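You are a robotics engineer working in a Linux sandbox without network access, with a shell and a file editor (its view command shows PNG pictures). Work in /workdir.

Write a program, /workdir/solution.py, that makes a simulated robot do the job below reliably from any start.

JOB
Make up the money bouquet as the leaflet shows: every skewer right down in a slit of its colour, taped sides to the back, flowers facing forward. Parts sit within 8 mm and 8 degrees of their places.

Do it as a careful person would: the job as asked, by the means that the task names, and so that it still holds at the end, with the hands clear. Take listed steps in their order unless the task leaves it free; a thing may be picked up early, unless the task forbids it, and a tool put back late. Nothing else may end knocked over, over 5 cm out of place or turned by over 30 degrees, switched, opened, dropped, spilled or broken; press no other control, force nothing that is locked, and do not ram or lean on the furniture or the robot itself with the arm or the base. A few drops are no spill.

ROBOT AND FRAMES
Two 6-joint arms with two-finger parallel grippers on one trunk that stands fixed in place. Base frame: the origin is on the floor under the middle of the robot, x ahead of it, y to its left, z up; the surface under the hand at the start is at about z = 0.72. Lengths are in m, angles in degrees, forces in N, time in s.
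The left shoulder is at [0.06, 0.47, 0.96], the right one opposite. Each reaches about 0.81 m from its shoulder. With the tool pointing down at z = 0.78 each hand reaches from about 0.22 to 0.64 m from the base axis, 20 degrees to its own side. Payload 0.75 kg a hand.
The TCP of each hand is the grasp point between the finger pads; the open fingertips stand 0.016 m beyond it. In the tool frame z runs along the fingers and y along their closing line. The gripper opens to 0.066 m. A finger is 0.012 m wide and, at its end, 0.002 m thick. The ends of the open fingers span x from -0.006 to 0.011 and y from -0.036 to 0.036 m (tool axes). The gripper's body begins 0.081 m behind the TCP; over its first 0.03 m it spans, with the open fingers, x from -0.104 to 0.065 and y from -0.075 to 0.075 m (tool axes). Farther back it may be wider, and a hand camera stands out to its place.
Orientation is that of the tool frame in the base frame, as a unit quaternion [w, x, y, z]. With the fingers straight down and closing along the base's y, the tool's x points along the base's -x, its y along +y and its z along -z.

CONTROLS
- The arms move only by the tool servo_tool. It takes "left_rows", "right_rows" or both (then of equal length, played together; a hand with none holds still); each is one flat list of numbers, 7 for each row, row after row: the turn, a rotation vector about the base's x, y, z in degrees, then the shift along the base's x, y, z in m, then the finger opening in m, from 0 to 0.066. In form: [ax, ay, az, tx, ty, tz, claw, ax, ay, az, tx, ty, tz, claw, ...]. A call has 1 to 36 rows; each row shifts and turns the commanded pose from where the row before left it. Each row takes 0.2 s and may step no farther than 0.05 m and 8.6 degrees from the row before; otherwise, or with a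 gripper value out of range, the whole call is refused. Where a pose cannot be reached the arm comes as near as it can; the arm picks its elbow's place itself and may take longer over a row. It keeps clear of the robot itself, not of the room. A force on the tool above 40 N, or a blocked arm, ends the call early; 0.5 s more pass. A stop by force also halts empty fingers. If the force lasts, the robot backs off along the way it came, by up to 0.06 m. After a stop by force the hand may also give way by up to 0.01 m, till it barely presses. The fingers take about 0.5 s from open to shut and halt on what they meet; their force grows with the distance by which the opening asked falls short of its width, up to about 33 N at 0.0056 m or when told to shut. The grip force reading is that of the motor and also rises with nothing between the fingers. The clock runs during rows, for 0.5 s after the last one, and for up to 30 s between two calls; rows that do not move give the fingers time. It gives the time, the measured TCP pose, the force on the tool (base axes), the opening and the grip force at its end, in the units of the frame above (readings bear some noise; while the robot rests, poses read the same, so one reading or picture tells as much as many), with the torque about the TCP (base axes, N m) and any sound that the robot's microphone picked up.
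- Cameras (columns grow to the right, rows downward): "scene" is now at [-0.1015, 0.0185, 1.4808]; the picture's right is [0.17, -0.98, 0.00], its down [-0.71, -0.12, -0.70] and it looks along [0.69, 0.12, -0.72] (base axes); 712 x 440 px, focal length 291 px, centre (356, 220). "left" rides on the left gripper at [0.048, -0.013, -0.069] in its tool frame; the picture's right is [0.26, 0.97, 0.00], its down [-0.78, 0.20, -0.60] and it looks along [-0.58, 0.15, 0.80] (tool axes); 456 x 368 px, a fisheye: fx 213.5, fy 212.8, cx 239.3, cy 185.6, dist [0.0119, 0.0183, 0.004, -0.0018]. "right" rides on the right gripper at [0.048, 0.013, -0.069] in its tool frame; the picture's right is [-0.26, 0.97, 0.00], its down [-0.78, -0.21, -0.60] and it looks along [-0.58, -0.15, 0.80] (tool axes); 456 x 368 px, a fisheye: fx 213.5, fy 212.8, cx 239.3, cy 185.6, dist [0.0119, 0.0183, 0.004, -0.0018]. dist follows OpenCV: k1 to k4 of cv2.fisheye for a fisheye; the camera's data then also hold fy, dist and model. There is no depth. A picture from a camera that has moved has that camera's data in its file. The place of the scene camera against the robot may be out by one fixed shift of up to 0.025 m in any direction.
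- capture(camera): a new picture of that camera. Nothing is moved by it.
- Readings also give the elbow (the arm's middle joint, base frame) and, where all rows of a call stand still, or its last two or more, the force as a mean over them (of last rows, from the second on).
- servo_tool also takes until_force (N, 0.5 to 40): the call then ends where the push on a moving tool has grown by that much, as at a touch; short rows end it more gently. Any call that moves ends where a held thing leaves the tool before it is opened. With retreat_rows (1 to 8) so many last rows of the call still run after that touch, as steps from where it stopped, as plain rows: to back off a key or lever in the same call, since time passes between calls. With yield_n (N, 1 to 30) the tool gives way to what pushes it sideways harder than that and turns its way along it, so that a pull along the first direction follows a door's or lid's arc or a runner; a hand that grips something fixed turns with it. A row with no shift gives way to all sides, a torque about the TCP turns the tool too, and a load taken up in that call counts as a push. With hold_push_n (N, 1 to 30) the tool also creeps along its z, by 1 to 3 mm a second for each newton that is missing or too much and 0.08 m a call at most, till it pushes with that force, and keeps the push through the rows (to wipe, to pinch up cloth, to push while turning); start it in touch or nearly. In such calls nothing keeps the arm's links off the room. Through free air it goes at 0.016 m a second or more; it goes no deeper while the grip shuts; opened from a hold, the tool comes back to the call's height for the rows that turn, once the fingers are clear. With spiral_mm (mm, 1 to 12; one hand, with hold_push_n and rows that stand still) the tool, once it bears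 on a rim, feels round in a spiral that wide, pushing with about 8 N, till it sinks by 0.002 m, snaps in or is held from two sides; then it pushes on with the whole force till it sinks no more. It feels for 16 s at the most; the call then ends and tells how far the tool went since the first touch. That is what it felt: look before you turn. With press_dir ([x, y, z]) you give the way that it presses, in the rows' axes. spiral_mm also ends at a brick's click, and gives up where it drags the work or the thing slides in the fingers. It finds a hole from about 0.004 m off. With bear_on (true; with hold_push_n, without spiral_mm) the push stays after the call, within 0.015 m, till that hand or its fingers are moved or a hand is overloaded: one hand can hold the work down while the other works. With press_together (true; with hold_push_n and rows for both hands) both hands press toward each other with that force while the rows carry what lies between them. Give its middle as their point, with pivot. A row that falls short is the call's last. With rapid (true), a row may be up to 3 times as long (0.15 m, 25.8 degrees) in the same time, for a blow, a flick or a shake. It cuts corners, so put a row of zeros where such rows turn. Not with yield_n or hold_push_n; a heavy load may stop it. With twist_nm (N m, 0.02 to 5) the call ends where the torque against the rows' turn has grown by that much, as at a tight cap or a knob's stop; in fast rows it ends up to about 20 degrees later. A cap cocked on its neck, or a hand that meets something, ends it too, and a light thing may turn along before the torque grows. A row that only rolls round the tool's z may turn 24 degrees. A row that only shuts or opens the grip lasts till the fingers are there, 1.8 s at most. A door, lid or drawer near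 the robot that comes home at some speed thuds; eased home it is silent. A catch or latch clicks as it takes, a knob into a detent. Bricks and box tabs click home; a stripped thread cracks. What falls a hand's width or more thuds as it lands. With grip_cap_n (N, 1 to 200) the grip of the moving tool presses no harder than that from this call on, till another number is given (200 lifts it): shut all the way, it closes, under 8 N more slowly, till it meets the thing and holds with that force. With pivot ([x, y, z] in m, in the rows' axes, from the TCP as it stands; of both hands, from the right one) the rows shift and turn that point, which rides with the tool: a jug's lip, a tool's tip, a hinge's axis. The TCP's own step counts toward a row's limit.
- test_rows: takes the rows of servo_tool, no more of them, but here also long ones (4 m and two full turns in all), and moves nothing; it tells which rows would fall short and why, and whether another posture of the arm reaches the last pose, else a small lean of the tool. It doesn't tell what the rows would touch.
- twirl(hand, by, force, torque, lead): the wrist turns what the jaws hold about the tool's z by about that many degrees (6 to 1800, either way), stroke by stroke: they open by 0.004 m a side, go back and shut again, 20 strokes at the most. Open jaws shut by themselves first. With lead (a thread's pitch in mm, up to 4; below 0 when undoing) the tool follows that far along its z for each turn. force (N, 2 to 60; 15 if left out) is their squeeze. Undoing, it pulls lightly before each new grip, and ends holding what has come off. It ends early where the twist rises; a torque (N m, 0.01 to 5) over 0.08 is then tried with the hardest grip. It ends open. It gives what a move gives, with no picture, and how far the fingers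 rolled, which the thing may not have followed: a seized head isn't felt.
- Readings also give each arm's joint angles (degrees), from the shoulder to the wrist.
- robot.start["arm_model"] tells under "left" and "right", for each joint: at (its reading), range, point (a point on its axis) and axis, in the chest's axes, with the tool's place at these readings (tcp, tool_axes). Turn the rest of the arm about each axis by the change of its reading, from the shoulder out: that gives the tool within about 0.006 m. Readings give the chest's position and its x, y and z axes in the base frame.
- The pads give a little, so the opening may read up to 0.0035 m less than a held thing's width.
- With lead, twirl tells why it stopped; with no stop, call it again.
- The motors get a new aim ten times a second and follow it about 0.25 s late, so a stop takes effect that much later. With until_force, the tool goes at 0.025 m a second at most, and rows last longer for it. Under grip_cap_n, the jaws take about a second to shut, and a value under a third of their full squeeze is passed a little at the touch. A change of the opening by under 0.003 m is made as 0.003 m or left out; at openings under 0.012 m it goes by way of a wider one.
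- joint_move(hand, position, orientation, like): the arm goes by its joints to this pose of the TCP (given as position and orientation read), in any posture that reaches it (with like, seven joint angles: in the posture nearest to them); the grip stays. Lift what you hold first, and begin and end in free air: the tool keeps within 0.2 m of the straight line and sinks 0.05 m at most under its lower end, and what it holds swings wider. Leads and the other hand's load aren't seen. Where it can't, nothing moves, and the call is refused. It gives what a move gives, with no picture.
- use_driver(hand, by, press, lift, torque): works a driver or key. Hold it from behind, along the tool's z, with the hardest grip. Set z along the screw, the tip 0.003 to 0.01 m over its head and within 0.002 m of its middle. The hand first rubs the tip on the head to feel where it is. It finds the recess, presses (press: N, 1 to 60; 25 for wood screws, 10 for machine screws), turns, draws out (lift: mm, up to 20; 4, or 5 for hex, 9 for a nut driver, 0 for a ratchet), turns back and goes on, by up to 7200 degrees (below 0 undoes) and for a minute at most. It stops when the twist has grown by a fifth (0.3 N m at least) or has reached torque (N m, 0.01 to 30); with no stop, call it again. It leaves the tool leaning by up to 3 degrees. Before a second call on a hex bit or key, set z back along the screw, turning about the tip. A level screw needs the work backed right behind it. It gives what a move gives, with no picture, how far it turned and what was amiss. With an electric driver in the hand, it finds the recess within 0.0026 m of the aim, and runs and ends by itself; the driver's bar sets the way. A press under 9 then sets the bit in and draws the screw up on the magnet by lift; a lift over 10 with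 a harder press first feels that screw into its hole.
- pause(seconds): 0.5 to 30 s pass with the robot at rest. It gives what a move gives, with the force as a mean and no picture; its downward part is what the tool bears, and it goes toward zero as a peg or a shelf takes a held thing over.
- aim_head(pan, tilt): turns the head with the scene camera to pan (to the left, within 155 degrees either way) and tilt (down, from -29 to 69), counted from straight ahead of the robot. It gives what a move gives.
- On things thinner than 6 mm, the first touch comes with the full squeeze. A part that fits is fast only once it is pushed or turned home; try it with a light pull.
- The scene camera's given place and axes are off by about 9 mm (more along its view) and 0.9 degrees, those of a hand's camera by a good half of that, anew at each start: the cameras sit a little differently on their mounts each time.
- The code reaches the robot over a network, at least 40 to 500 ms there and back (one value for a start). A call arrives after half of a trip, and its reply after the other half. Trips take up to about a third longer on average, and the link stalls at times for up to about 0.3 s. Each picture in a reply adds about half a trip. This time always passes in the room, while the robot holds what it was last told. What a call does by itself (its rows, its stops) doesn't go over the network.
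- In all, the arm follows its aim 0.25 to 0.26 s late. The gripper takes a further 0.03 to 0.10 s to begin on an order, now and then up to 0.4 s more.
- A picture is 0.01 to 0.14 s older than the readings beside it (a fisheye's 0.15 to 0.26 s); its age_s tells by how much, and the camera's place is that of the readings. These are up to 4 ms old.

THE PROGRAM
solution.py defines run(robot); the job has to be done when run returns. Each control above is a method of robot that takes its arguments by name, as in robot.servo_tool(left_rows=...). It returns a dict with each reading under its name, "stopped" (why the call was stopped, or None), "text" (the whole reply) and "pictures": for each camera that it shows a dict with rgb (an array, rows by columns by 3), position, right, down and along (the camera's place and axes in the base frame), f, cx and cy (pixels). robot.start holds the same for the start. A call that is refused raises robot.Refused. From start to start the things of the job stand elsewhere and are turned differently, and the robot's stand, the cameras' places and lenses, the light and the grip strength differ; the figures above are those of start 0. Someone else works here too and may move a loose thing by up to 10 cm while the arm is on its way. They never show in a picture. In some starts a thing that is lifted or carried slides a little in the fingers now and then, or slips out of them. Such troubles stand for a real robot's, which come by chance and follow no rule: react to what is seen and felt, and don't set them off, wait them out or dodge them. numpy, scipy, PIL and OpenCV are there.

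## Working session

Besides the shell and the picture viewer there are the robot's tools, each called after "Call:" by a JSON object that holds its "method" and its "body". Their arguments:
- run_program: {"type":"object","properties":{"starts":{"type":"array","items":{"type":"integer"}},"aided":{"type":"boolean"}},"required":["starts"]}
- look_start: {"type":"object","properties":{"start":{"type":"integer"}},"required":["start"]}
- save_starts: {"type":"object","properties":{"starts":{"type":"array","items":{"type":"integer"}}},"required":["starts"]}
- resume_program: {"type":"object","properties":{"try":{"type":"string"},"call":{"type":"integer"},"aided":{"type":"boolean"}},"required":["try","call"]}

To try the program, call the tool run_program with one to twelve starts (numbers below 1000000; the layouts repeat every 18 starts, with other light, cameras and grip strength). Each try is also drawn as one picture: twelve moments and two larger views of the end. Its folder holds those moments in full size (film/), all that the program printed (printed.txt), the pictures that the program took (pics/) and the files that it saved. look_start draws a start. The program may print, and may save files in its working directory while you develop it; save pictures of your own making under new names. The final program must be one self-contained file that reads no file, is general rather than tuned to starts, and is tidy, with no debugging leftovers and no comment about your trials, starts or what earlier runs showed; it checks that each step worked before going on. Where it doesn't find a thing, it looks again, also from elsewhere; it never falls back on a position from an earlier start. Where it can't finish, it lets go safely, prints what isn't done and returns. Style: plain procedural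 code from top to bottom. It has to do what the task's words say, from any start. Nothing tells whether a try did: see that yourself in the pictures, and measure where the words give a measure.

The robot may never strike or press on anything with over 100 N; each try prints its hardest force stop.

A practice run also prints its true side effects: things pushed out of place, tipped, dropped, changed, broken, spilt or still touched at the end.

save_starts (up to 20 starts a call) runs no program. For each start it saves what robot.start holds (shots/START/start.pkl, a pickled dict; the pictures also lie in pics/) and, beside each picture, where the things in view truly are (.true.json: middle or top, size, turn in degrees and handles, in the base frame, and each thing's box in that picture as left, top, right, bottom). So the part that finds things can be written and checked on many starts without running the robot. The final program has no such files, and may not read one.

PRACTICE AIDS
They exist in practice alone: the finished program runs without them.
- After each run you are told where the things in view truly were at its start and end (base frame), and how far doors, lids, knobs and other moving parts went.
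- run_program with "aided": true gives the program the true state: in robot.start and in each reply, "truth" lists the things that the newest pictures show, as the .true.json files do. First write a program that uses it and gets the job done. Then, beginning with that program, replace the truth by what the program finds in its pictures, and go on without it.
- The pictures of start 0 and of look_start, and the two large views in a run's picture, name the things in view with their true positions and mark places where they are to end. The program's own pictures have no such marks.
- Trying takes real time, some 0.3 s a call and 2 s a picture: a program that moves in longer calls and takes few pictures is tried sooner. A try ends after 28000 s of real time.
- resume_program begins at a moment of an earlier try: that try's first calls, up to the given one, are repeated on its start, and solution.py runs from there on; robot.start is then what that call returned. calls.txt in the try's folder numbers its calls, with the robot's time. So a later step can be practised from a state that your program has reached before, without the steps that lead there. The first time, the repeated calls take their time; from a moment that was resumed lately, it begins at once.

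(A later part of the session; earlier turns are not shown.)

View /workdir/pics/m0.png

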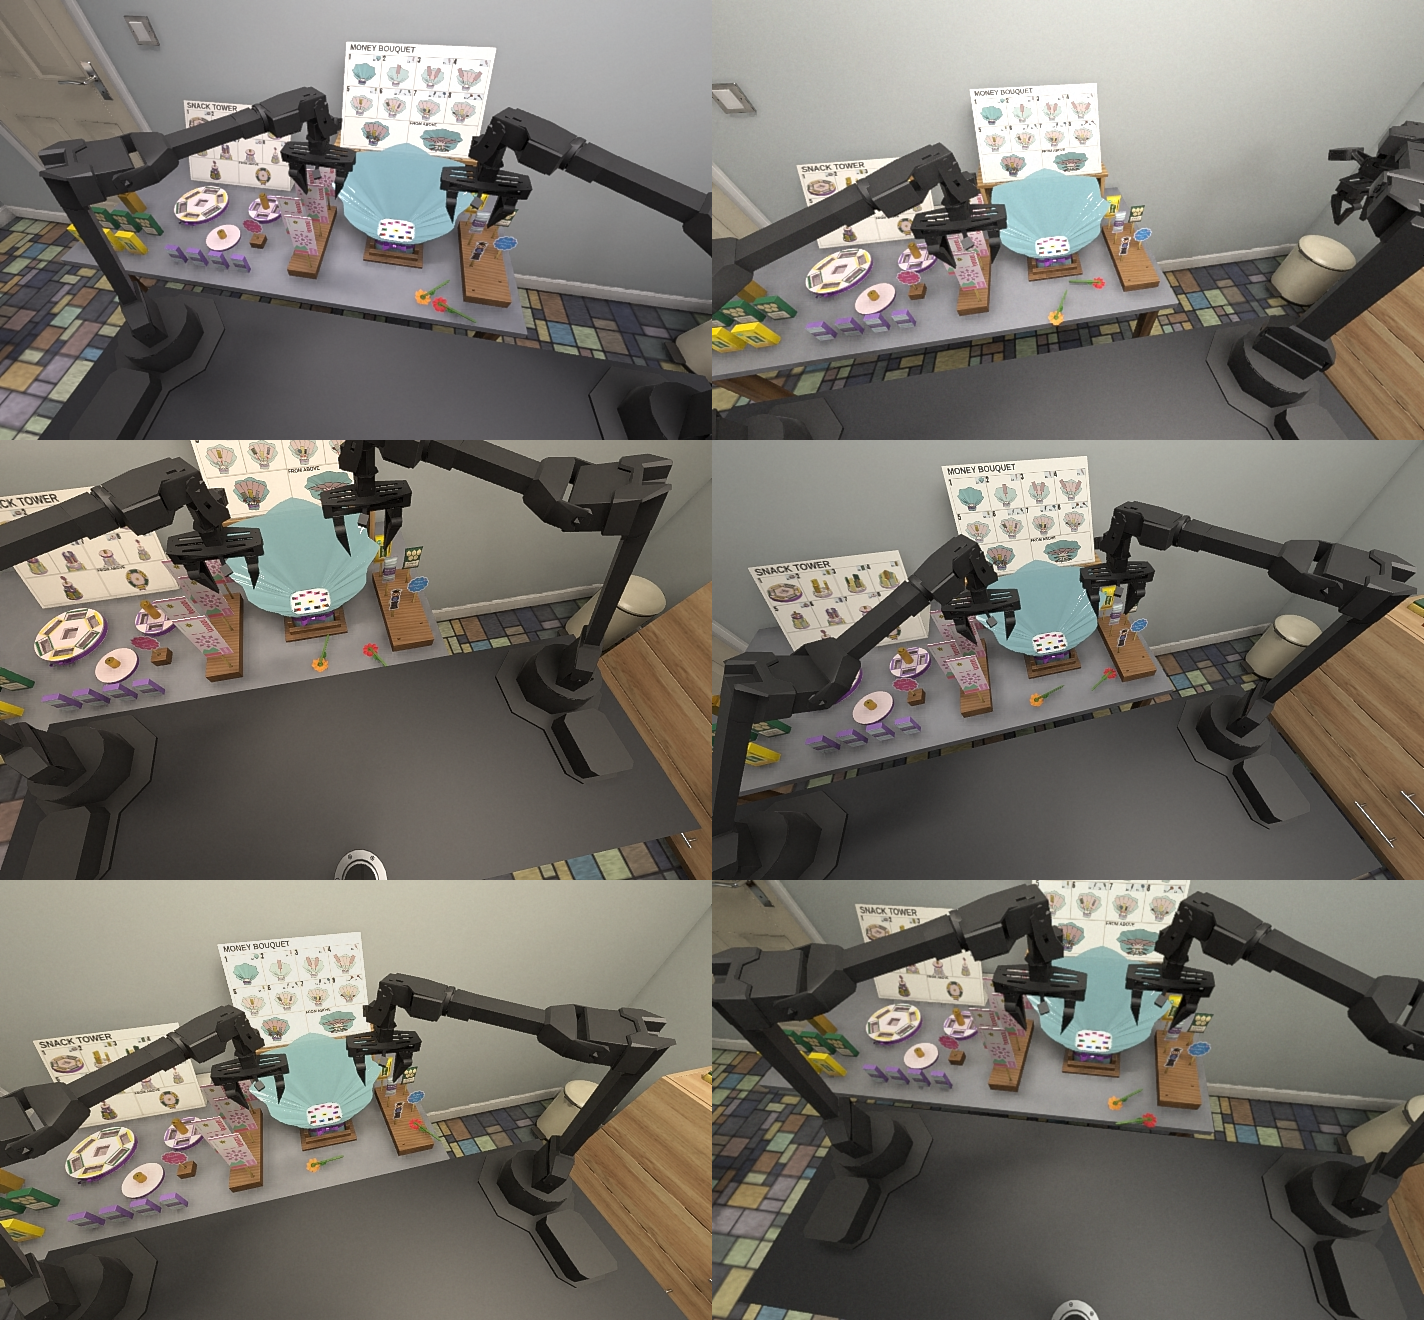

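View /workdir/pics/m1.png

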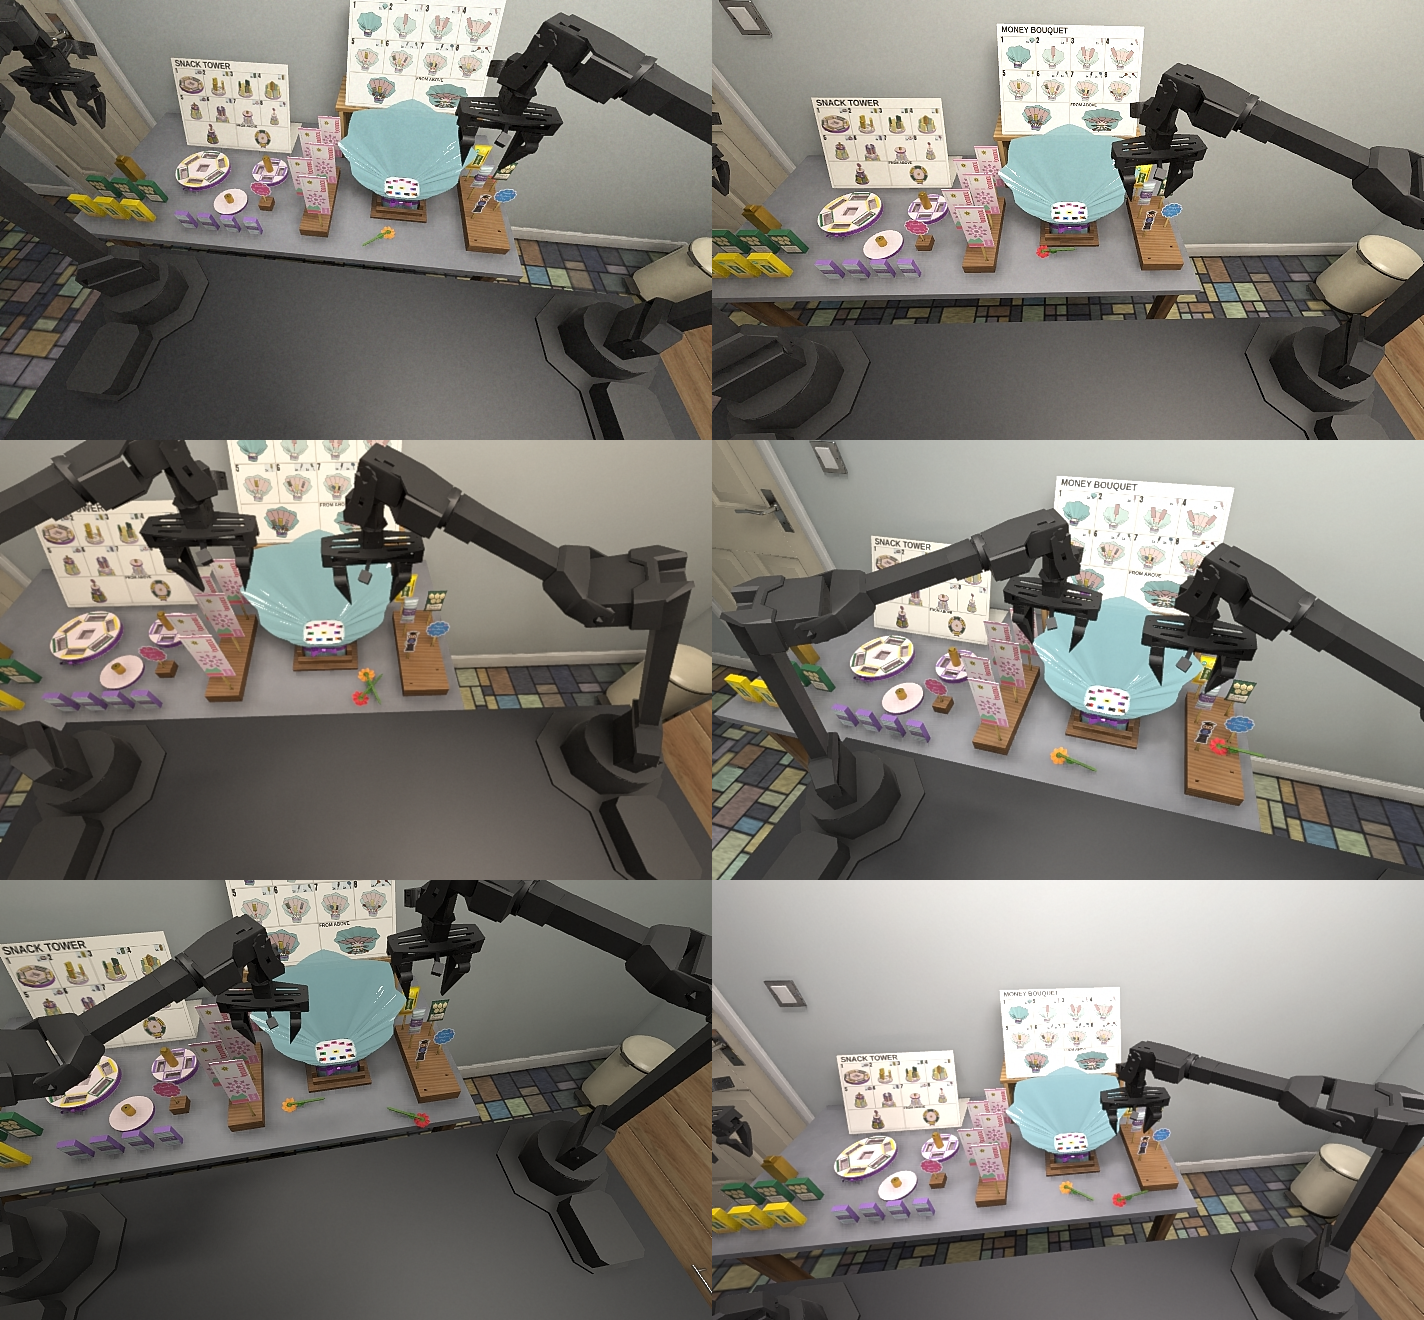

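View /workdir/pics/m2.png

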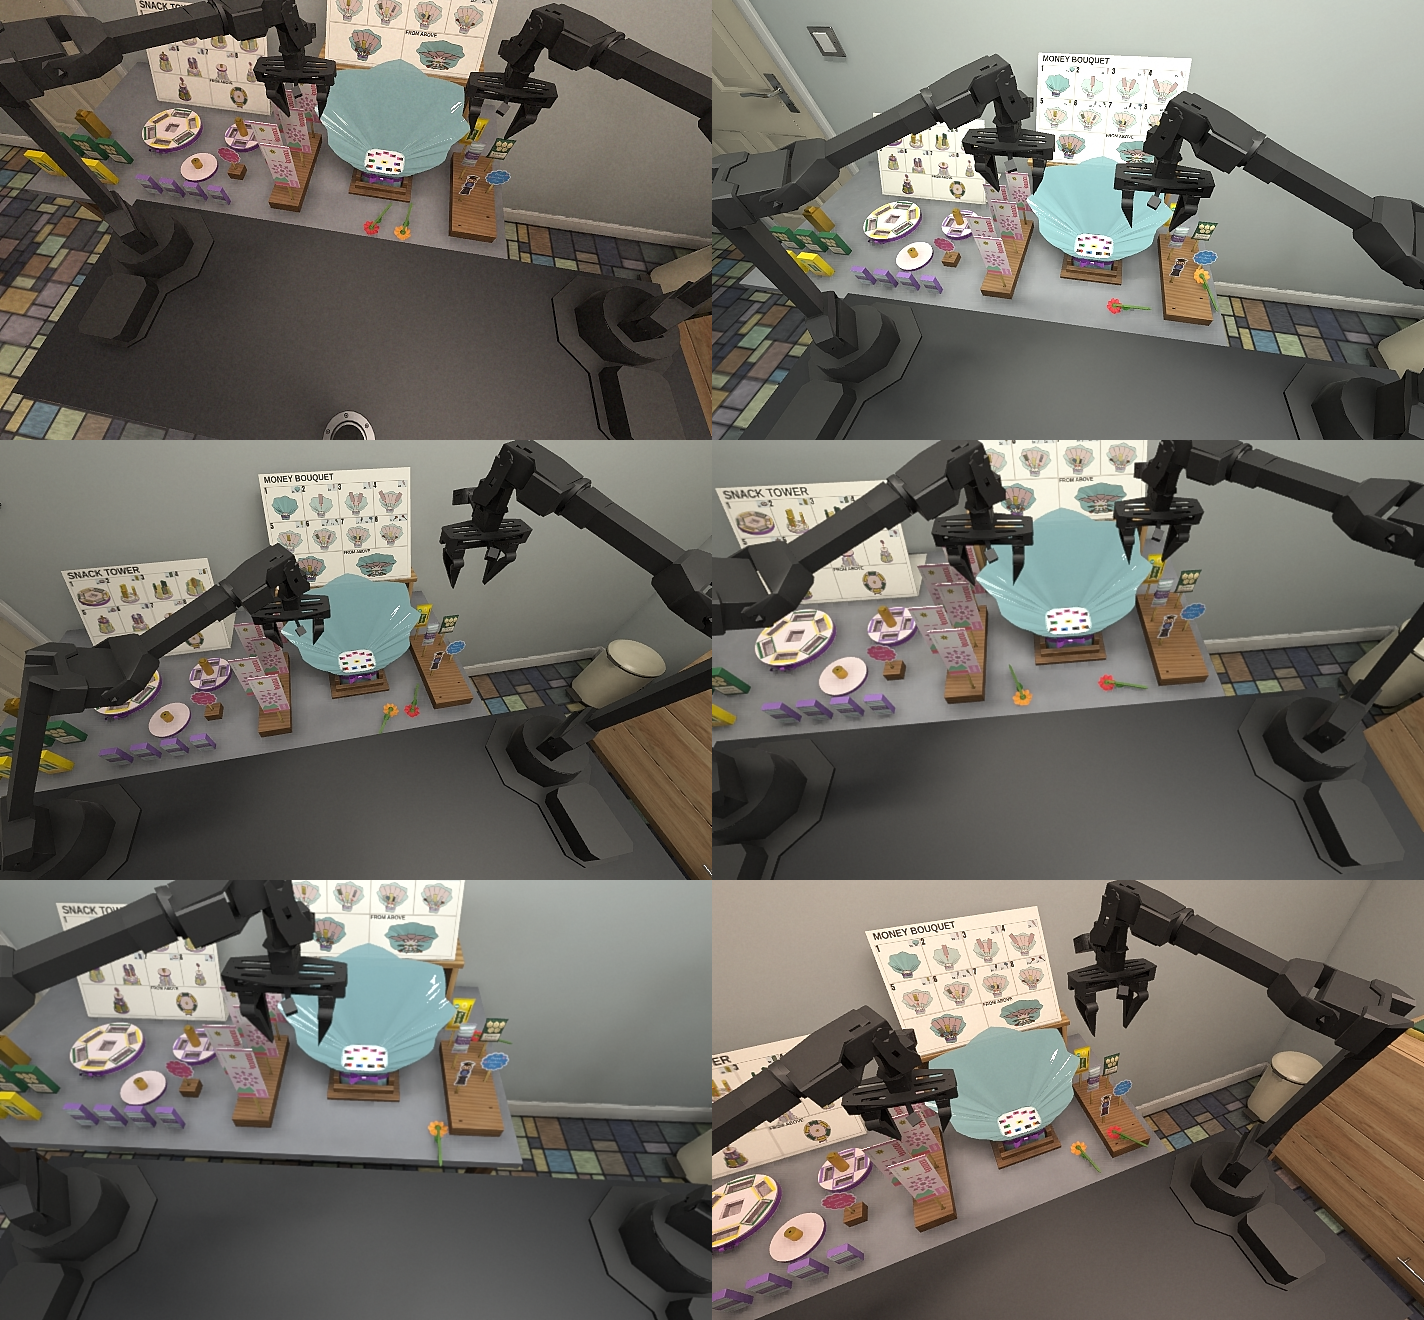

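```bash
cd /workdir; python3 -c "
import json,pickle
for s in range(18):
    d={}
    for c in ['scene','left','right']:
        t=json.load(open(f'shots/{s}/pics/000_{c}.true.json'))
        for th in t['things']:
            d[(th['name'],tuple(th['centre']))]=th
    st=pickle.load(open(f'shots/{s}/start.pkl','rb'))
    owl=[t for t in d.values() if 'owl' in t['name']][0]['centre']
    ox,oy=owl[0]+0.111,owl[1]+0.225
    print(s,'foot',round(ox,3),round(oy,3),'L',st['left_position'],'R',st['right_position'],st['head pan, tilt'],st['pictures']['scene']['f'], st['chest position'])
    for th in d.values():
        if 'daisy' in th['name'] or 'leaflet' in th['name']: print('     ',th['name'],th['centre'],'rel',round(th['centre'][0]-ox,3),round(th['centre'][1]-oy,3),th['yaw'],th['tilt'],th['foot_top_z'])
"
```

```text
0 foot 0.535 0.02 L [0.3679, 0.1972, 1.0374] R [0.3315, -0.1202, 1.0394] [10.0, 45.8] 291.4 [-0.0001, 0.0, 0.9598]
      red silk daisy [0.286, -0.156, 0.728] rel -0.249 -0.176 157.0 90 [0.72, 0.736]
      orange silk daisy [0.34, -0.103, 0.728] rel -0.195 -0.123 -139.0 90 [0.72, 0.736]
1 foot 0.585 -0.08 L [0.2737, 0.0928, 1.0758] R [0.2835, -0.7567, 1.0521] [-9.8, 41.4] 276.5 [0.0001, 0.0001, 0.9599]
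      red silk daisy [0.425, -0.176, 0.728] rel -0.16 -0.096 -11.0 90 [0.72, 0.736]
      orange silk daisy [0.353, -0.079, 0.728] rel -0.232 0.001 -118.0 90 [0.72, 0.736]
2 foot 0.485 0.02 L [0.3196, 0.1494, 1.0151] R [0.3346, -0.1099, 1.0483] [-10.5, 61.4] 292.0 [-0.0, 0.0, 0.96]
      red silk daisy [0.256, -0.14, 0.728] rel -0.229 -0.16 117.0 90 [0.72, 0.736]
      orange silk daisy [0.306, 0.007, 0.728] rel -0.179 -0.013 -112.0 90 [0.72, 0.736]
      bouquet leaflet [0.736, 0.02, 1.069] rel 0.251 -0.0 -90.0 0 [0.936, 1.201]
3 foot 0.535 -0.13 L [0.3512, 0.0237, 1.0132] R [0.3352, -0.249, 1.0439] [-14.8, 51.8] 265.8 [-0.0001, -0.0, 0.96]
      red silk daisy [0.346, -0.274, 0.728] rel -0.189 -0.144 32.0 90 [0.72, 0.736]
      orange silk daisy [0.337, -0.086, 0.728] rel -0.198 0.044 -164.0 90 [0.72, 0.736]
4 foot 0.485 -0.03 L [0.337, 0.1021, 1.0138] R [0.3128, -0.1642, 1.0516] [-13.6, 48.5] 262.9 [0.0, -0.0002, 0.9601]
      red silk daisy [0.321, -0.336, 0.762] rel -0.164 -0.306 121.0 90 [0.754, 0.77]
      orange silk daisy [0.305, -0.007, 0.728] rel -0.18 0.023 -176.0 90 [0.72, 0.736]
      bouquet leaflet [0.741, -0.028, 1.069] rel 0.256 0.002 -90.0 0 [0.936, 1.201]
5 foot 0.535 0.02 L [0.2663, 0.1132, 1.0672] R [0.337, -0.1037, 1.0378] [7.1, 58.3] 285.8 [0.0001, 0.0001, 0.9599]
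      red silk daisy [0.262, -0.122, 0.728] rel -0.273 -0.142 16.0 90 [0.72, 0.736]
      orange silk daisy [0.338, -0.092, 0.728] rel -0.197 -0.112 -144.0 90 [0.72, 0.736]
6 foot 0.535 -0.08 L [0.3656, 0.6677, 1.0678] R [0.2945, -0.1954, 1.1049] [6.8, 55.2] 275.4 [0.0001, 0.0, 0.96]
      orange silk daisy [0.336, -0.019, 0.728] rel -0.199 0.061 38.0 90 [0.72, 0.736]
7 foot 0.585 -0.03 L [0.4184, 0.7646, 1.0071] R [0.3132, -0.1629, 1.0828] [-1.5, 47.3] 300.9 [0.0001, 0.0001, 0.9601]
      red silk daisy [0.443, 0.011, 0.728] rel -0.142 0.041 -178.0 90 [0.72, 0.736]
      orange silk daisy [0.695, -0.213, 0.728] rel 0.11 -0.183 -29.0 90 [0.712, 0.744]
8 foot 0.485 0.07 L [0.2895, 0.2033, 1.1039] R [0.2853, -0.0427, 1.0755] [-2.5, 55.2] 309.7 [0.0001, -0.0001, 0.9599]
      red silk daisy [0.298, -0.048, 0.725] rel -0.187 -0.118 -130.0 84 [0.71, 0.74]
      orange silk daisy [0.305, -0.054, 0.728] rel -0.18 -0.124 109.0 90 [0.72, 0.736]
9 foot 0.485 0.07 L [0.3123, 0.1655, 1.084] R [0.2818, -0.0604, 1.072] [14.4, 44.2] 349.0 [-0.0001, 0.0, 0.96]
      red silk daisy [0.387, -0.243, 0.762] rel -0.098 -0.313 176.0 90 [0.754, 0.77]
      orange silk daisy [0.292, 0.122, 0.728] rel -0.193 0.052 168.0 90 [0.72, 0.736]
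      bouquet leaflet [0.736, 0.07, 1.069] rel 0.251 0.0 -90.0 0 [0.936, 1.201]
10 foot 0.535 -0.08 L [0.3475, 0.0555, 1.0132] R [0.3406, -0.2417, 1.0909] [-10.6, 56.3] 318.0 [-0.0001, -0.0, 0.9601]
      red silk daisy [0.29, -0.244, 0.728] rel -0.245 -0.164 -30.0 90 [0.72, 0.736]
      orange silk daisy [0.378, 0.027, 0.728] rel -0.157 0.107 -179.0 90 [0.72, 0.736]
      bouquet leaflet [0.786, -0.08, 1.069] rel 0.251 -0.0 -90.0 0 [0.936, 1.201]
11 foot 0.585 -0.08 L [0.3613, 0.6722, 1.0284] R [0.3653, -0.2001, 1.0142] [-6.2, 37.7] 268.5 [-0.0002, -0.0001, 0.96]
      red silk daisy [0.358, -0.244, 0.728] rel -0.227 -0.164 -169.0 90 [0.72, 0.736]
      orange silk daisy [0.39, -0.082, 0.728] rel -0.195 -0.002 145.0 90 [0.72, 0.736]
12 foot 0.485 0.02 L [0.3621, 0.2075, 1.0142] R [0.3741, -0.1838, 1.0145] [10.9, 59.2] 300.2 [0.0001, -0.0001, 0.9599]
      red silk daisy [0.293, 0.009, 0.728] rel -0.192 -0.011 -118.0 90 [0.72, 0.736]
      orange silk daisy [0.298, -0.066, 0.728] rel -0.187 -0.086 -99.0 90 [0.72, 0.736]
      bouquet leaflet [0.743, 0.019, 1.069] rel 0.258 -0.001 -90.0 0 [0.936, 1.201]
13 foot 0.485 0.02 L [0.3068, 0.1759, 1.1172] R [0.2781, -0.0763, 1.0851] [9.4, 45.8] 289.9 [-0.0001, -0.0001, 0.9601]
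      red silk daisy [0.293, -0.092, 0.728] rel -0.192 -0.112 -179.0 90 [0.72, 0.736]
      orange silk daisy [0.365, -0.302, 0.751] rel -0.12 -0.322 116.0 63 [0.716, 0.786]
14 foot 0.485 -0.13 L [0.3504, 0.03, 1.0123] R [0.3337, -0.3413, 1.1368] [-10.4, 50.6] 279.4 [0.0002, 0.0, 0.9599]
      red silk daisy [0.313, -0.285, 0.728] rel -0.172 -0.155 -118.0 90 [0.72, 0.736]
      orange silk daisy [0.262, -0.183, 0.728] rel -0.223 -0.053 55.0 90 [0.72, 0.736]
      bouquet leaflet [0.736, -0.133, 1.069] rel 0.251 -0.003 -92.0 0 [0.936, 1.201]
15 foot 0.485 -0.08 L [0.3464, 0.0609, 1.0372] R [0.4064, -0.2333, 1.0147] [-5.7, 55.3] 346.5 [-0.0002, 0.0001, 0.9599]
      red silk daisy [0.282, -0.197, 0.728] rel -0.203 -0.117 164.0 90 [0.72, 0.736]
      orange silk daisy [0.309, 0.056, 0.728] rel -0.176 0.136 -71.0 90 [0.72, 0.736]
      bouquet leaflet [0.736, -0.08, 1.069] rel 0.251 -0.0 -90.0 0 [0.936, 1.201]
16 foot 0.535 0.02 L [0.2667, 0.1121, 1.081] R [0.3351, -0.707, 1.0512] [2.3, 54.5] 351.4 [0.0002, 0.0001, 0.9599]
      red silk daisy [0.639, -0.331, 0.728] rel 0.104 -0.351 161.0 90 [0.72, 0.736]
      orange silk daisy [0.299, -0.156, 0.728] rel -0.236 -0.176 88.0 90 [0.72, 0.736]
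17 foot 0.485 -0.13 L [0.2828, 0.0551, 1.0471] R [0.3254, -0.3128, 1.1257] [-22.8, 45.5] 312.3 [0.0001, -0.0, 0.96]
      red silk daisy [0.293, -0.385, 0.762] rel -0.192 -0.255 124.0 90 [0.754, 0.77]
      orange silk daisy [0.301, -0.269, 0.728] rel -0.184 -0.139 102.0 90 [0.72, 0.736]
```

Call:
{"method": "look_start", "body": {"start": 6}}

```text
time: 0.0
left_position: [0.3656, 0.6677, 1.0678]
left_orientation: [-0.012, -0.002, 1.0, -0.007]
left_force: [0.1, 0.0, -0.9]
left_torque: [-0.03, 0.01, 0.01]
left_opening: 0.0661
left_gripper_force: 0.1
left_joint angles: [-32.9, 1.9, 0.0, 86.2, -0.1, 93.4, -32.7]
left_elbow: [0.1189, 0.508, 1.258]
right_position: [0.2945, -0.1954, 1.1049]
right_orientation: [-0.004, -0.001, 1.0, -0.005]
right_force: [-0.7, 0.5, 0.5]
right_torque: [-0.05, 0.05, 0.03]
right_opening: 0.0661
right_gripper_force: 0.0
right_joint angles: [49.5, 1.5, 0.0, 79.6, 0.0, 99.7, 49.3]
right_elbow: [0.104, -0.4189, 1.258]
chest position: [0.0001, 0.0, 0.96]
chest axes: [[1.0, 0.0, 0.0], [0.0, 1.0, 0.0], [0.0, 0.0, 1.0]]
head pan, tilt: [6.8, 55.2]
pictures: runs/002_start6/pics/000_scene.png, runs/002_start6/pics/000_right.png, runs/002_start6/pics/000_left.png
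```

```bash
cd /workdir; python3 -c "
from PIL import Image
im=Image.open('shots/0/pics/000_scene.png').crop((330,30,510,280)).resize((900,1250),Image.LANCZOS); im.save('pics/z.png')
"; ls; ls pics
```

```text
pics
runs
shots
start0
truths.txt
m0.png
m1.png
m2.png
z.png
```

View /workdir/pics/z.png

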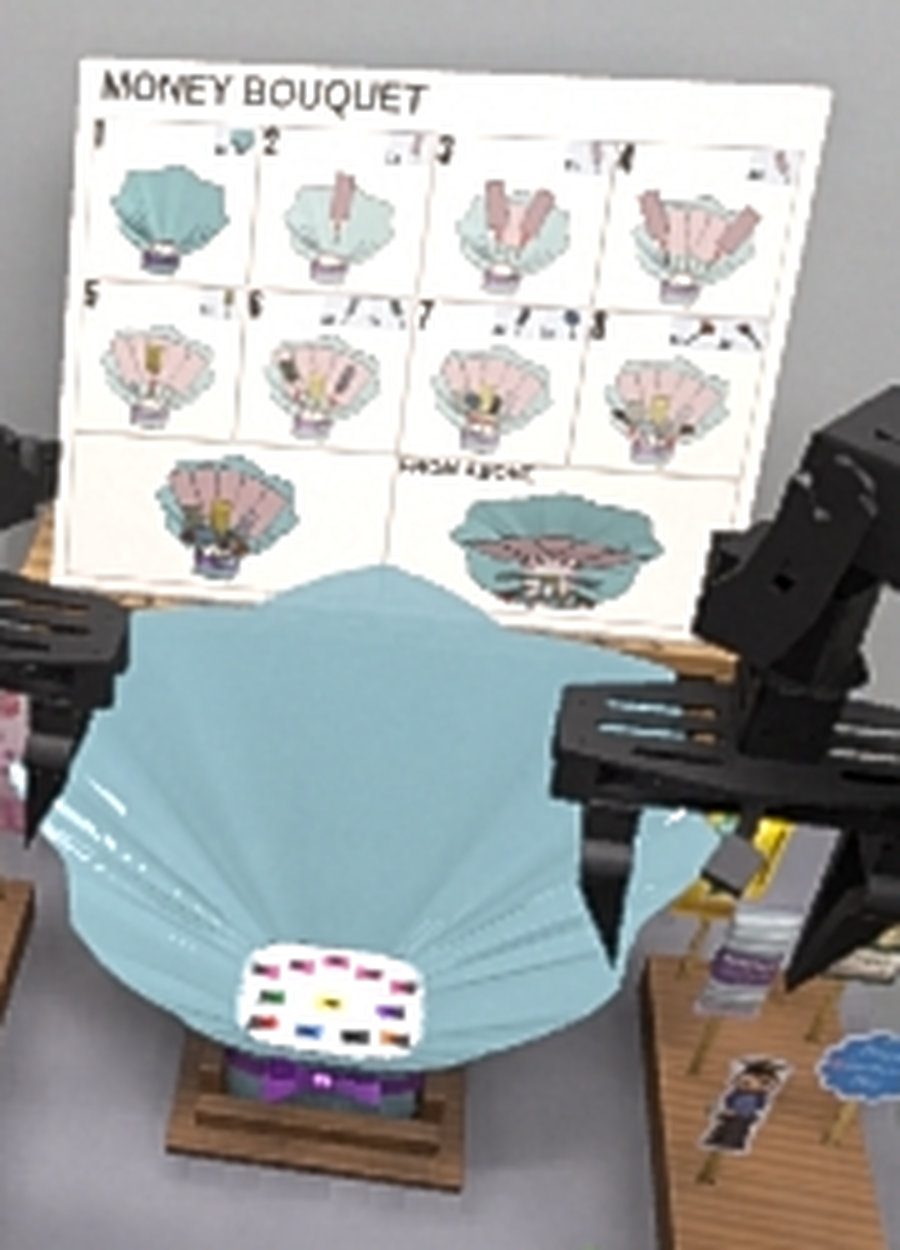

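View /workdir/runs/002_start6/pics/000_scene.png

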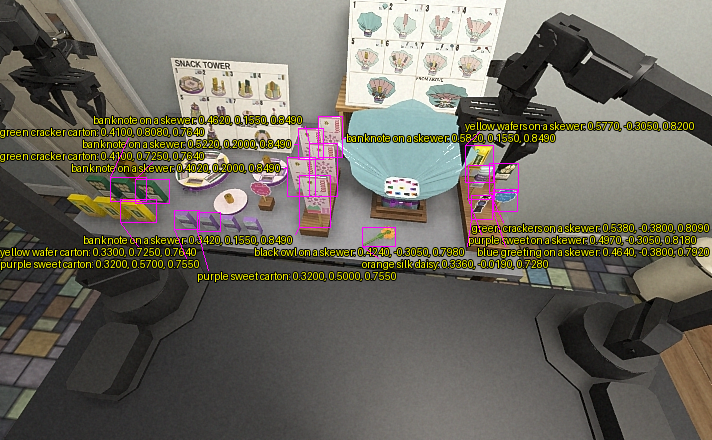

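```bash
cd /workdir; ls -R runs; python3 -c "
from PIL import Image
im=Image.new('RGB',(456*3,368*2))
for i,(s,c) in enumerate([(0,'left'),(0,'right'),(6,'right'),(3,'left'),(15,'left'),(8,'right')]):
    im.paste(Image.open(f'shots/{s}/pics/000_{c}.png'),((i%3)*456,(i//3)*368))
im.save('pics/z.png')
"
```

```text
runs:
002_start6

runs/002_start6:
pics

runs/002_start6/pics:
000_left.json
000_left.png
000_right.json
000_right.png
000_scene.json
000_scene.png
```

View /workdir/pics/z.png

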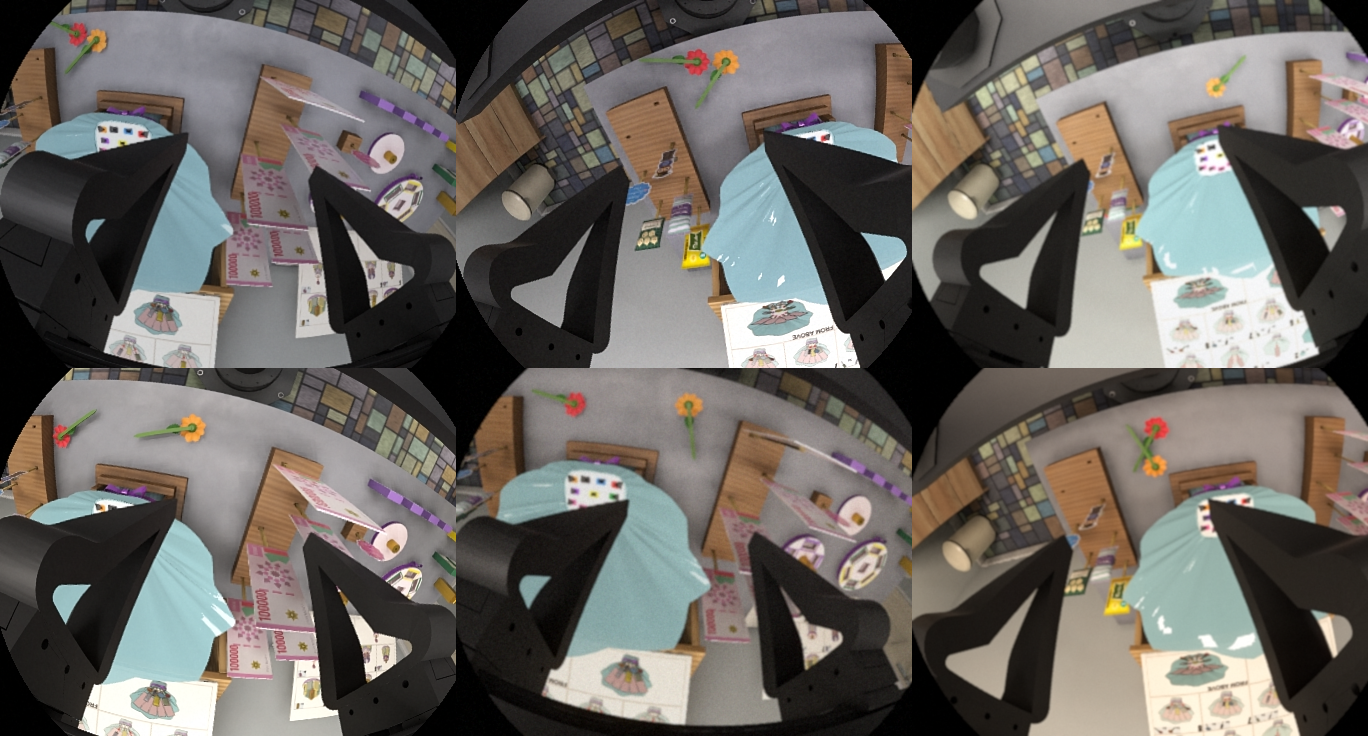

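```bash
mkdir -p /workdir/dev; cd /workdir; cat > dev/xlib.py <<'EOF'
import numpy as np, time, json, pickle
from scipy.spatial.transform import Rotation as Rot
np.set_printoptions(precision=4, suppress=True, linewidth=200)
S = {}
def q2R(q): return Rot.from_quat([q[1],q[2],q[3],q[0]]).as_matrix()
def R2q(R):
    q=Rot.from_matrix(R).as_quat(); return [float(q[3]),float(q[0]),float(q[1]),float(q[2])]
def toolR(az,pitch,roll=0):
    """az: heading of tool z, pitch: down from level; roll 0: camera under the fingers"""
    R0=np.array([[0,0,1.],[0,1,0],[-1,0,0]])
    return Rot.from_euler('ZYX',[az,pitch,roll],degrees=True).as_matrix()@R0
def init(robot):
    S['robot']=robot; S['last']=robot.start; S['log']=[]
    for h in ('left','right'):
        S[h]=[np.array(robot.start[h+'_position']),q2R(robot.start[h+'_orientation']),robot.start[h+'_opening']]
def pose(h): return np.array(S['last'][h+'_position']),q2R(S['last'][h+'_orientation'])
def note(r,tag=''):
    S['last']=r
    S['log'].append((tag,{k:v for k,v in r.items() if k!='pictures'}))
def move(h,p,R=None,claw=None,step=0.03,turn=7,hold=1,**kw):
    p0,R0,c0=S[h]
    if R is None: R=R0
    if p is None: p=p0
    if claw is None: claw=c0
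    claw=min(claw,0.066)
    p=np.array(p,float)
    rv=Rot.from_matrix(R@R0.T).as_rotvec(degrees=True)
    n=int(max(1,np.ceil(np.linalg.norm(p-p0)/step),np.ceil(np.linalg.norm(rv)/turn)))
    rows=[[*(rv/n),*((p-p0)/n),claw]]*n+[[0,0,0,0,0,0,claw]]*hold
    for i in range(0,len(rows),36):
        r=S['robot'].servo_tool(**{h+'_rows':[float(x) for row in rows[i:i+36] for x in row]},**kw)
        note(r,'move')
        if r['stopped']: print('STOPPED',r['stopped']); break
    S[h]=[p,R,claw]
    pm,Rm=pose(h)
    print(h,'cmd',p,'err mm',(pm-p)*1000,'rot',Rot.from_matrix(Rm@R.T).as_rotvec(degrees=True).round(1),'F',r[h+'_force'],'q',r[h+'_joint angles'],'open',r[h+'_opening'],'t',r['time'],'pics',list(r.get('pictures',{})))
    return r
def cap(c):
    r=S['robot'].capture(camera=c); S['log'].append(('cap '+c,{k:v for k,v in r.items() if k!='pictures'})); return r
def dump():
    pickle.dump(S['log'],open('log.pkl','wb'))
EOF
cat > dev/e1.py <<'EOF'
def run(robot):
    init(robot)
    t=time.time()
    r=move('left',[0.30,0.40,1.12],toolR(0,90))
    print(r['text']); print(time.time()-t)
    r=move('right',[0.36,-0.02,1.04],toolR(0,90))
    t=time.time(); r=cap('right'); print(r['text'], r.keys(), time.time()-t)
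    move('right',[0.42,0.0,0.96],toolR(15,70)); cap('right')
    move('right',[0.47,0.01,0.90],toolR(15,65)); cap('right')
    move('right',[0.49,0.01,0.86],toolR(15,60)); cap('right')
    move('right',[0.48,0.02,0.86],toolR(0,40)); cap('right'); cap('scene')
    move('right',None,None,claw=0.006,hold=3); cap('right')
    move('right',[0.42,0.0,0.98],toolR(0,40),claw=0.066)
    move('right',[0.55,0.02,1.10],toolR(0,30)); cap('right')
    move('right',[0.62,0.02,1.10],toolR(0,30)); cap('right')
    move('right',[0.62,0.02,1.05],toolR(0,35)); cap('right')
    move('right',[0.35,-0.1,1.05],toolR(0,40))
    move('right',[0.36,-0.24,0.84],toolR(0,40)); cap('right')
    move('right',[0.385,-0.205,0.80],toolR(0,40)); cap('right'); cap('scene')
    move('left',[0.27,0.30,1.0],toolR(0,50))
    move('left',[0.29,0.255,0.82],toolR(0,40)); cap('left'); cap('scene')
    dump()
EOF
cat dev/xlib.py dev/e1.py > solution.py
```

```text
(no output)
```

Call:
{"method": "run_program", "body": {"starts": [0], "aided": true}}

```text
start 0: the program ran to its end; ended at 37 s after 31 calls; force stops 0; side effects: none; picture: runs/003_start0/film.png
truly, at the start (base frame, m): banknote on a skewer middle [0.342, 0.255, 0.849], turned -90.0 degrees; banknote on a skewer middle [0.402, 0.3, 0.849], turned -90.0 degrees; banknote on a skewer middle [0.462, 0.255, 0.849], turned -90.0 degrees; banknote on a skewer middle [0.522, 0.3, 0.849], turned -90.0 degrees; banknote on a skewer middle [0.582, 0.255, 0.849], turned -90.0 degrees; yellow wafers on a skewer middle [0.577, -0.205, 0.82], turned -90.0 degrees; green crackers on a skewer middle [0.538, -0.28, 0.809], turned -90.0 degrees; purple sweet on a skewer middle [0.497, -0.205, 0.818], turned -90.0 degrees;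 blue greeting on a skewer middle [0.464, -0.28, 0.792], turned -90.0 degrees; black owl on a skewer middle [0.424, -0.205, 0.798], turned -90.0 degrees; red silk daisy middle [0.286, -0.156, 0.728], turned 157.0 degrees; orange silk daisy middle [0.34, -0.103, 0.728], turned -139.0 degrees; wrapped foot with marked slits middle [0.535, 0.02, 0.868], turned -90.0 degrees; pink thank-you topper middle [0.426, 0.456, 0.78], turned -90.0 degrees; purple sweet carton middle [0.32, 0.46, 0.755], turned -90.0 degrees; purple sweet carton middle [0.32, 0.53, 0.755], turned -90.0 degrees
truly, at the end (base frame, m): banknote on a skewer middle [0.342, 0.255, 0.849], turned -90.0 degrees; banknote on a skewer middle [0.402, 0.3, 0.849], turned -90.0 degrees; banknote on a skewer middle [0.462, 0.255, 0.849], turned -90.0 degrees; banknote on a skewer middle [0.522, 0.3, 0.849], turned -90.0 degrees; banknote on a skewer middle [0.582, 0.255, 0.849], turned -90.0 degrees; yellow wafers on a skewer middle [0.577, -0.205, 0.82], turned -90.0 degrees; green crackers on a skewer middle [0.538, -0.28, 0.809], turned -90.0 degrees; purple sweet on a skewer middle [0.497, -0.205, 0.818], turned -90.0 degrees; blue greeting on a skewer middle [0.464, -0.28, 0.792], turned -90.0 degrees; black owl on a skewer middle [0.424, -0.205, 0.798], turned -90.0 degrees; red silk daisy middle [0.286, -0.156, 0.728], turned 157.0 degrees; orange silk daisy middle [0.34, -0.103, 0.728], turned -139.0 degrees; purple sweet carton middle [0.32, 0.46, 0.755], turned -90.0 degrees; pink thank-you topper middle [0.426, 0.456, 0.78], turned -90.0 degrees; purple sweet carton middle [0.32, 0.53, 0.755], turned -90.0 degrees; wrapped foot with marked slits middle [0.535, 0.02, 0.868], turned -90.0 degrees
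2] F [-1.3, -0.8, 0.6] q [56.2, 49.7, 0.0, 14.2, 0.1, 116.2, 56.0] open 0.0659 t 4.1 pics []
taken dict_keys(['stopped', 'text', 'taken', 'truth', 'pictures']) 0.7155377864837646
right cmd [0.42 0.   0.96] err mm [ -2.2  -8.3 -15.8] rot [-0.9  1.1  0. ] F [4.5, 5.7, 0.1] q [56.5, 39.4, 0.0, 54.6, -13.2, 72.6, 43.8] open 0.0659 t 6.4 pics []
right cmd [0.47 0.01 0.9 ] err mm [-5.5 -9.5 -3.3] rot [-0.2  0.7  0.2] F [-2.9, -4.3, 0.7] q [54.0, 46.2, 0.0, 52.5, -16.7, 62.9, 44.0] open 0.0659 t 8.6 pics []
right cmd [0.49 0.01 0.86] err mm [-4.6 -6.  -1.6] rot [0.4 0.2 0.7] F [0.5, 0.6, 0.8] q [53.5, 49.0, 0.0, 56.4, -22.4, 52.1, 48.3] open 0.0659 t 10.3 pics []
right cmd [0.48 0.02 0.86] err mm [-4.  -7.9 -2.3] rot [-0.1  0.5  0.7] F [-2.0, -3.3, 0.6] q [61.2, 51.1, 0.0, 61.3, -55.3, 53.6, 89.4] open 0.0659 t 12.5 pics []
right cmd [0.48 0.02 0.86] err mm [-3.4 -8.3 -1.5] rot [-0.1  0.2  0.7] F [-0.9, -3.3, 1.0] q [61.2, 51.1, 0.0, 61.3, -55.6, 53.6, 89.6] open 0.0061 t 15.5 pics []
right cmd [0.42 0.   0.98] err mm [ -0.7  -6.5 -14.6] rot [-1.4  0.4  0.5] F [2.0, 5.2, -0.9] q [66.0, 34.6, 0.0, 70.5, -52.0, 62.5, 85.0] open 0.0659 t 17.9 pics []
right cmd [0.55 0.02 1.1 ] err mm [-23.7 -10.  -22.4] rot [-0.2  1.7  0.8] F [-0.6, -2.6, -1.2] q [58.2, 54.6, 0.0, 16.4, -48.0, 74.9, 55.5] open 0.0659 t 20.0 pics []
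right cmd [0.62 0.02 1.1 ] err mm [-93.6  -9.9 -22.9] rot [-0.3  1.8  0.8] F [-1.3, -0.9, 0.4] q [58.2, 54.6, 0.0, 16.4, -48.0, 74.9, 55.4] open 0.0659 t 21.5 pics []
right cmd [0.62 0.02 1.05] err mm [-92.5  -7.6 -40.8] rot [-1.4  2.5  0.8] F [2.5, 2.7, -1.3] q [57.4, 53.2, 0.0, 29.5, -45.5, 69.9, 61.2] open 0.0659 t 23.4 pics []
right cmd [ 0.35 -0.1   1.05] err mm [-92.1  -7.9 -21.2] rot [-0.6  1.5  1.1] F [0.3, 3.5, 0.1] q [82.4, 3.8, 0.0, 104.5, -51.2, 72.1, 98.0] open 0.0659 t 26.8 pics []
right cmd [ 0.36 -0.24  0.84] err mm [-93.2  -7.   -7.3] rot [0.7 1.2 0.7] F [0.2, 0.0, 1.9] q [75.5, 11.0, 0.0, 147.2, -85.5, 46.6, 151.3] open 0.0659 t 29.3 pics []
right cmd [ 0.385 -0.205  0.8  ] err mm [-118.1  -41.7   32.6] rot [0.6 1.2 0.8] F [-0.8, 0.9, 1.5] q [75.5, 11.0, 0.0, 147.2, -85.8, 46.5, 151.4] open 0.0659 t 30.7 pics []
left cmd [0.27 0.3  1.  ] err mm [-1.5  0.4  4.6] rot [-0.4 -0.5 -0.3] F [-0.8, -0.5, 1.5] q [64.9, -30.3, 0.0, 138.3, -42.5, 59.7, 82.8] open 0.0659 t 33.9 pics []
left cmd [0.29  0.255 0.82 ] err mm [-4.3  4.9  5. ] rot [ 0.4 -0.2 -0.6] F [0.6, 0.7, 0.7] q [71.0, 13.4, 0.0, 148.3, -93.1, 46.5, 155.4] open 0.0659 t 36.4 pics []
```

```bash
cd /workdir; ls runs/003_start0 runs/003_start0/*/; cat runs/003_start0/printed.txt | head -50; cat runs/003_start0/calls.txt | cut -c1-200 | head -20
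```

```text
runs/003_start0:
calls.txt
film
film.png
log.pkl
pics
printed.txt
solution.py

runs/003_start0/film/:
00_0s.png
01_6s.png
02_13s.png
03_13s.png
04_13s.png
05_20s.png
06_27s.png
07_32s.png
08_37s.png
09_37s.png
10_37s.png
11_37s.png

runs/003_start0/pics/:
000_left.json
000_left.png
000_right.json
000_right.png
000_scene.json
000_scene.png
003_right.json
003_right.png
006_right.json
006_right.png
008_right.json
008_right.png
010_right.json
010_right.png
013_right.json
013_right.png
014_scene.json
014_scene.png
016_right.json
016_right.png
020_right.json
020_right.png
022_right.json
022_right.png
024_right.json
024_right.png
028_right.json
028_right.png
030_right.json
030_right.png
031_scene.json
031_scene.png
034_left.json
034_left.png
036_scene.json
036_scene.png
left cmd [0.3  0.4  1.12] err mm [ 1.5 -3.2  2.6] rot [-0.3  0.   0.2] F [1.0, -1.0, 1.2] q [16.6, -19.1, 0.0, 97.7, 0.3, 101.4, 16.8] open 0.0659 t 2.5 pics []
time: 2.5
left_position: [0.3015, 0.3968, 1.1226]
left_orientation: [0.0, -0.002, 1.0, -0.003]
left_force: [1.0, -1.0, 1.2]
left_torque: [0.02, -0.09, 0.03]
left_opening: 0.0659
left_gripper_force: 0.1
left_joint angles: [16.6, -19.1, 0.0, 97.7, 0.3, 101.4, 16.8]
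left_elbow: [0.0201, 0.4819, 1.2628]
right_position: [0.3317, -0.1201, 1.0384]
right_orientation: [-0.005, -0.003, 1.0, -0.006]
right_force: [0.8, 0.8, 0.8]
right_torque: [-0.08, 0.05, 0.0]
right_opening: 0.0659
right_gripper_force: 0.1
right_joint angles: [52.2, 17.4, 0.0, 70.8, 0.0, 92.8, 51.9]
right_elbow: [0.1502, -0.354, 1.229]
left joints allow a turn about the tool's z of: [190.0, -150.0]
chest position: [-0.0001, 0.0, 0.9598]
chest axes: [[1.0, 0.0, 0.0], [0.0, 1.0, 0.0], [0.0, 0.0, 1.0]]
head pan, tilt: [10.0, 45.8]
1.2314789295196533
right cmd [ 0.36 -0.02  1.04] err mm [-1.9 -3.9  1.1] rot [-0.   0.   0.2] F [-1.3, -0.8, 0.6] q [56.2, 49.7, 0.0, 14.2, 0.1, 116.2, 56.0] open 0.0659 t 4.1 pics []
taken dict_keys(['stopped', 'text', 'taken', 'truth', 'pictures']) 0.7155377864837646
right cmd [0.42 0.   0.96] err mm [ -2.2  -8.3 -15.8] rot [-0.9  1.1  0. ] F [4.5, 5.7, 0.1] q [56.5, 39.4, 0.0, 54.6, -13.2, 72.6, 43.8] open 0.0659 t 6.4 pics []
right cmd [0.47 0.01 0.9 ] err mm [-5.5 -9.5 -3.3] rot [-0.2  0.7  0.2] F [-2.9, -4.3, 0.7] q [54.0, 46.2, 0.0, 52.5, -16.7, 62.9, 44.0] open 0.0659 t 8.6 pics []
right cmd [0.49 0.01 0.86] err mm [-4.6 -6.  -1.6] rot [0.4 0.2 0.7] F [0.5, 0.6, 0.8] q [53.5, 49.0, 0.0, 56.4, -22.4, 52.1, 48.3] open 0.0659 t 10.3 pics []
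right cmd [0.48 0.02 0.86] err mm [-4.  -7.9 -2.3] rot [-0.1  0.5  0.7] F [-2.0, -3.3, 0.6] q [61.2, 51.1, 0.0, 61.3, -55.3, 53.6, 89.4] open 0.0659 t 12.5 pics []
right cmd [0.48 0.02 0.86] err mm [-3.4 -8.3 -1.5] rot [-0.1  0.2  0.7] F [-0.9, -3.3, 1.0] q [61.2, 51.1, 0.0, 61.3, -55.6, 53.6, 89.6] open 0.0061 t 15.5 pics []
right cmd [0.42 0.   0.98] err mm [ -0.7  -6.5 -14.6] rot [-1.4  0.4  0.5] F [2.0, 5.2, -0.9] q [66.0, 34.6, 0.0, 70.5, -52.0, 62.5, 85.0] open 0.0659 t 17.9 pics []
right cmd [0.55 0.02 1.1 ] err mm [-23.7 -10.  -22.4] rot [-0.2  1.7  0.8] F [-0.6, -2.6, -1.2] q [58.2, 54.6, 0.0, 16.4, -48.0, 74.9, 55.5] open 0.0659 t 20.0 pics []
right cmd [0.62 0.02 1.1 ] err mm [-93.6  -9.9 -22.9] rot [-0.3  1.8  0.8] F [-1.3, -0.9, 0.4] q [58.2, 54.6, 0.0, 16.4, -48.0, 74.9, 55.4] open 0.0659 t 21.5 pics []
right cmd [0.62 0.02 1.05] err mm [-92.5  -7.6 -40.8] rot [-1.4  2.5  0.8] F [2.5, 2.7, -1.3] q [57.4, 53.2, 0.0, 29.5, -45.5, 69.9, 61.2] open 0.0659 t 23.4 pics []
right cmd [ 0.35 -0.1   1.05] err mm [-92.1  -7.9 -21.2] rot [-0.6  1.5  1.1] F [0.3, 3.5, 0.1] q [82.4, 3.8, 0.0, 104.5, -51.2, 72.1, 98.0] open 0.0659 t 26.8 pics []
right cmd [ 0.36 -0.24  0.84] err mm [-93.2  -7.   -7.3] rot [0.7 1.2 0.7] F [0.2, 0.0, 1.9] q [75.5, 11.0, 0.0, 147.2, -85.5, 46.6, 151.3] open 0.0659 t 29.3 pics []
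right cmd [ 0.385 -0.205  0.8  ] err mm [-118.1  -41.7   32.6] rot [0.6 1.2 0.8] F [-0.8, 0.9, 1.5] q [75.5, 11.0, 0.0, 147.2, -85.8, 46.5, 151.4] open 0.0659 t 30.7 pics []
left cmd [0.27 0.3  1.  ] err mm [-1.5  0.4  4.6] rot [-0.4 -0.5 -0.3] F [-0.8, -0.5, 1.5] q [64.9, -30.3, 0.0, 138.3, -42.5, 59.7, 82.8] open 0.0659 t 33.9 pics []
left cmd [0.29  0.255 0.82 ] err mm [-4.3  4.9  5. ] rot [ 0.4 -0.2 -0.6] F [0.6, 0.7, 0.7] q [71.0, 13.4, 0.0, 148.3, -93.1, 46.5, 155.4] open 0.0659 t 36.4 pics []
1 2.5 s servo_tool
2 4.1 s servo_tool
3 4.4 s capture
4 6.4 s servo_tool
5 6.7 s capture
6 8.6 s servo_tool
7 8.8 s capture
8 10.3 s servo_tool
9 10.6 s capture
10 12.5 s servo_tool
11 12.8 s capture
12 13.2 s capture
13 15.5 s servo_tool
14 15.8 s capture
15 17.9 s servo_tool
16 20.0 s servo_tool
17 20.3 s capture
18 21.5 s servo_tool
19 21.8 s capture
20 23.4 s servo_tool
```

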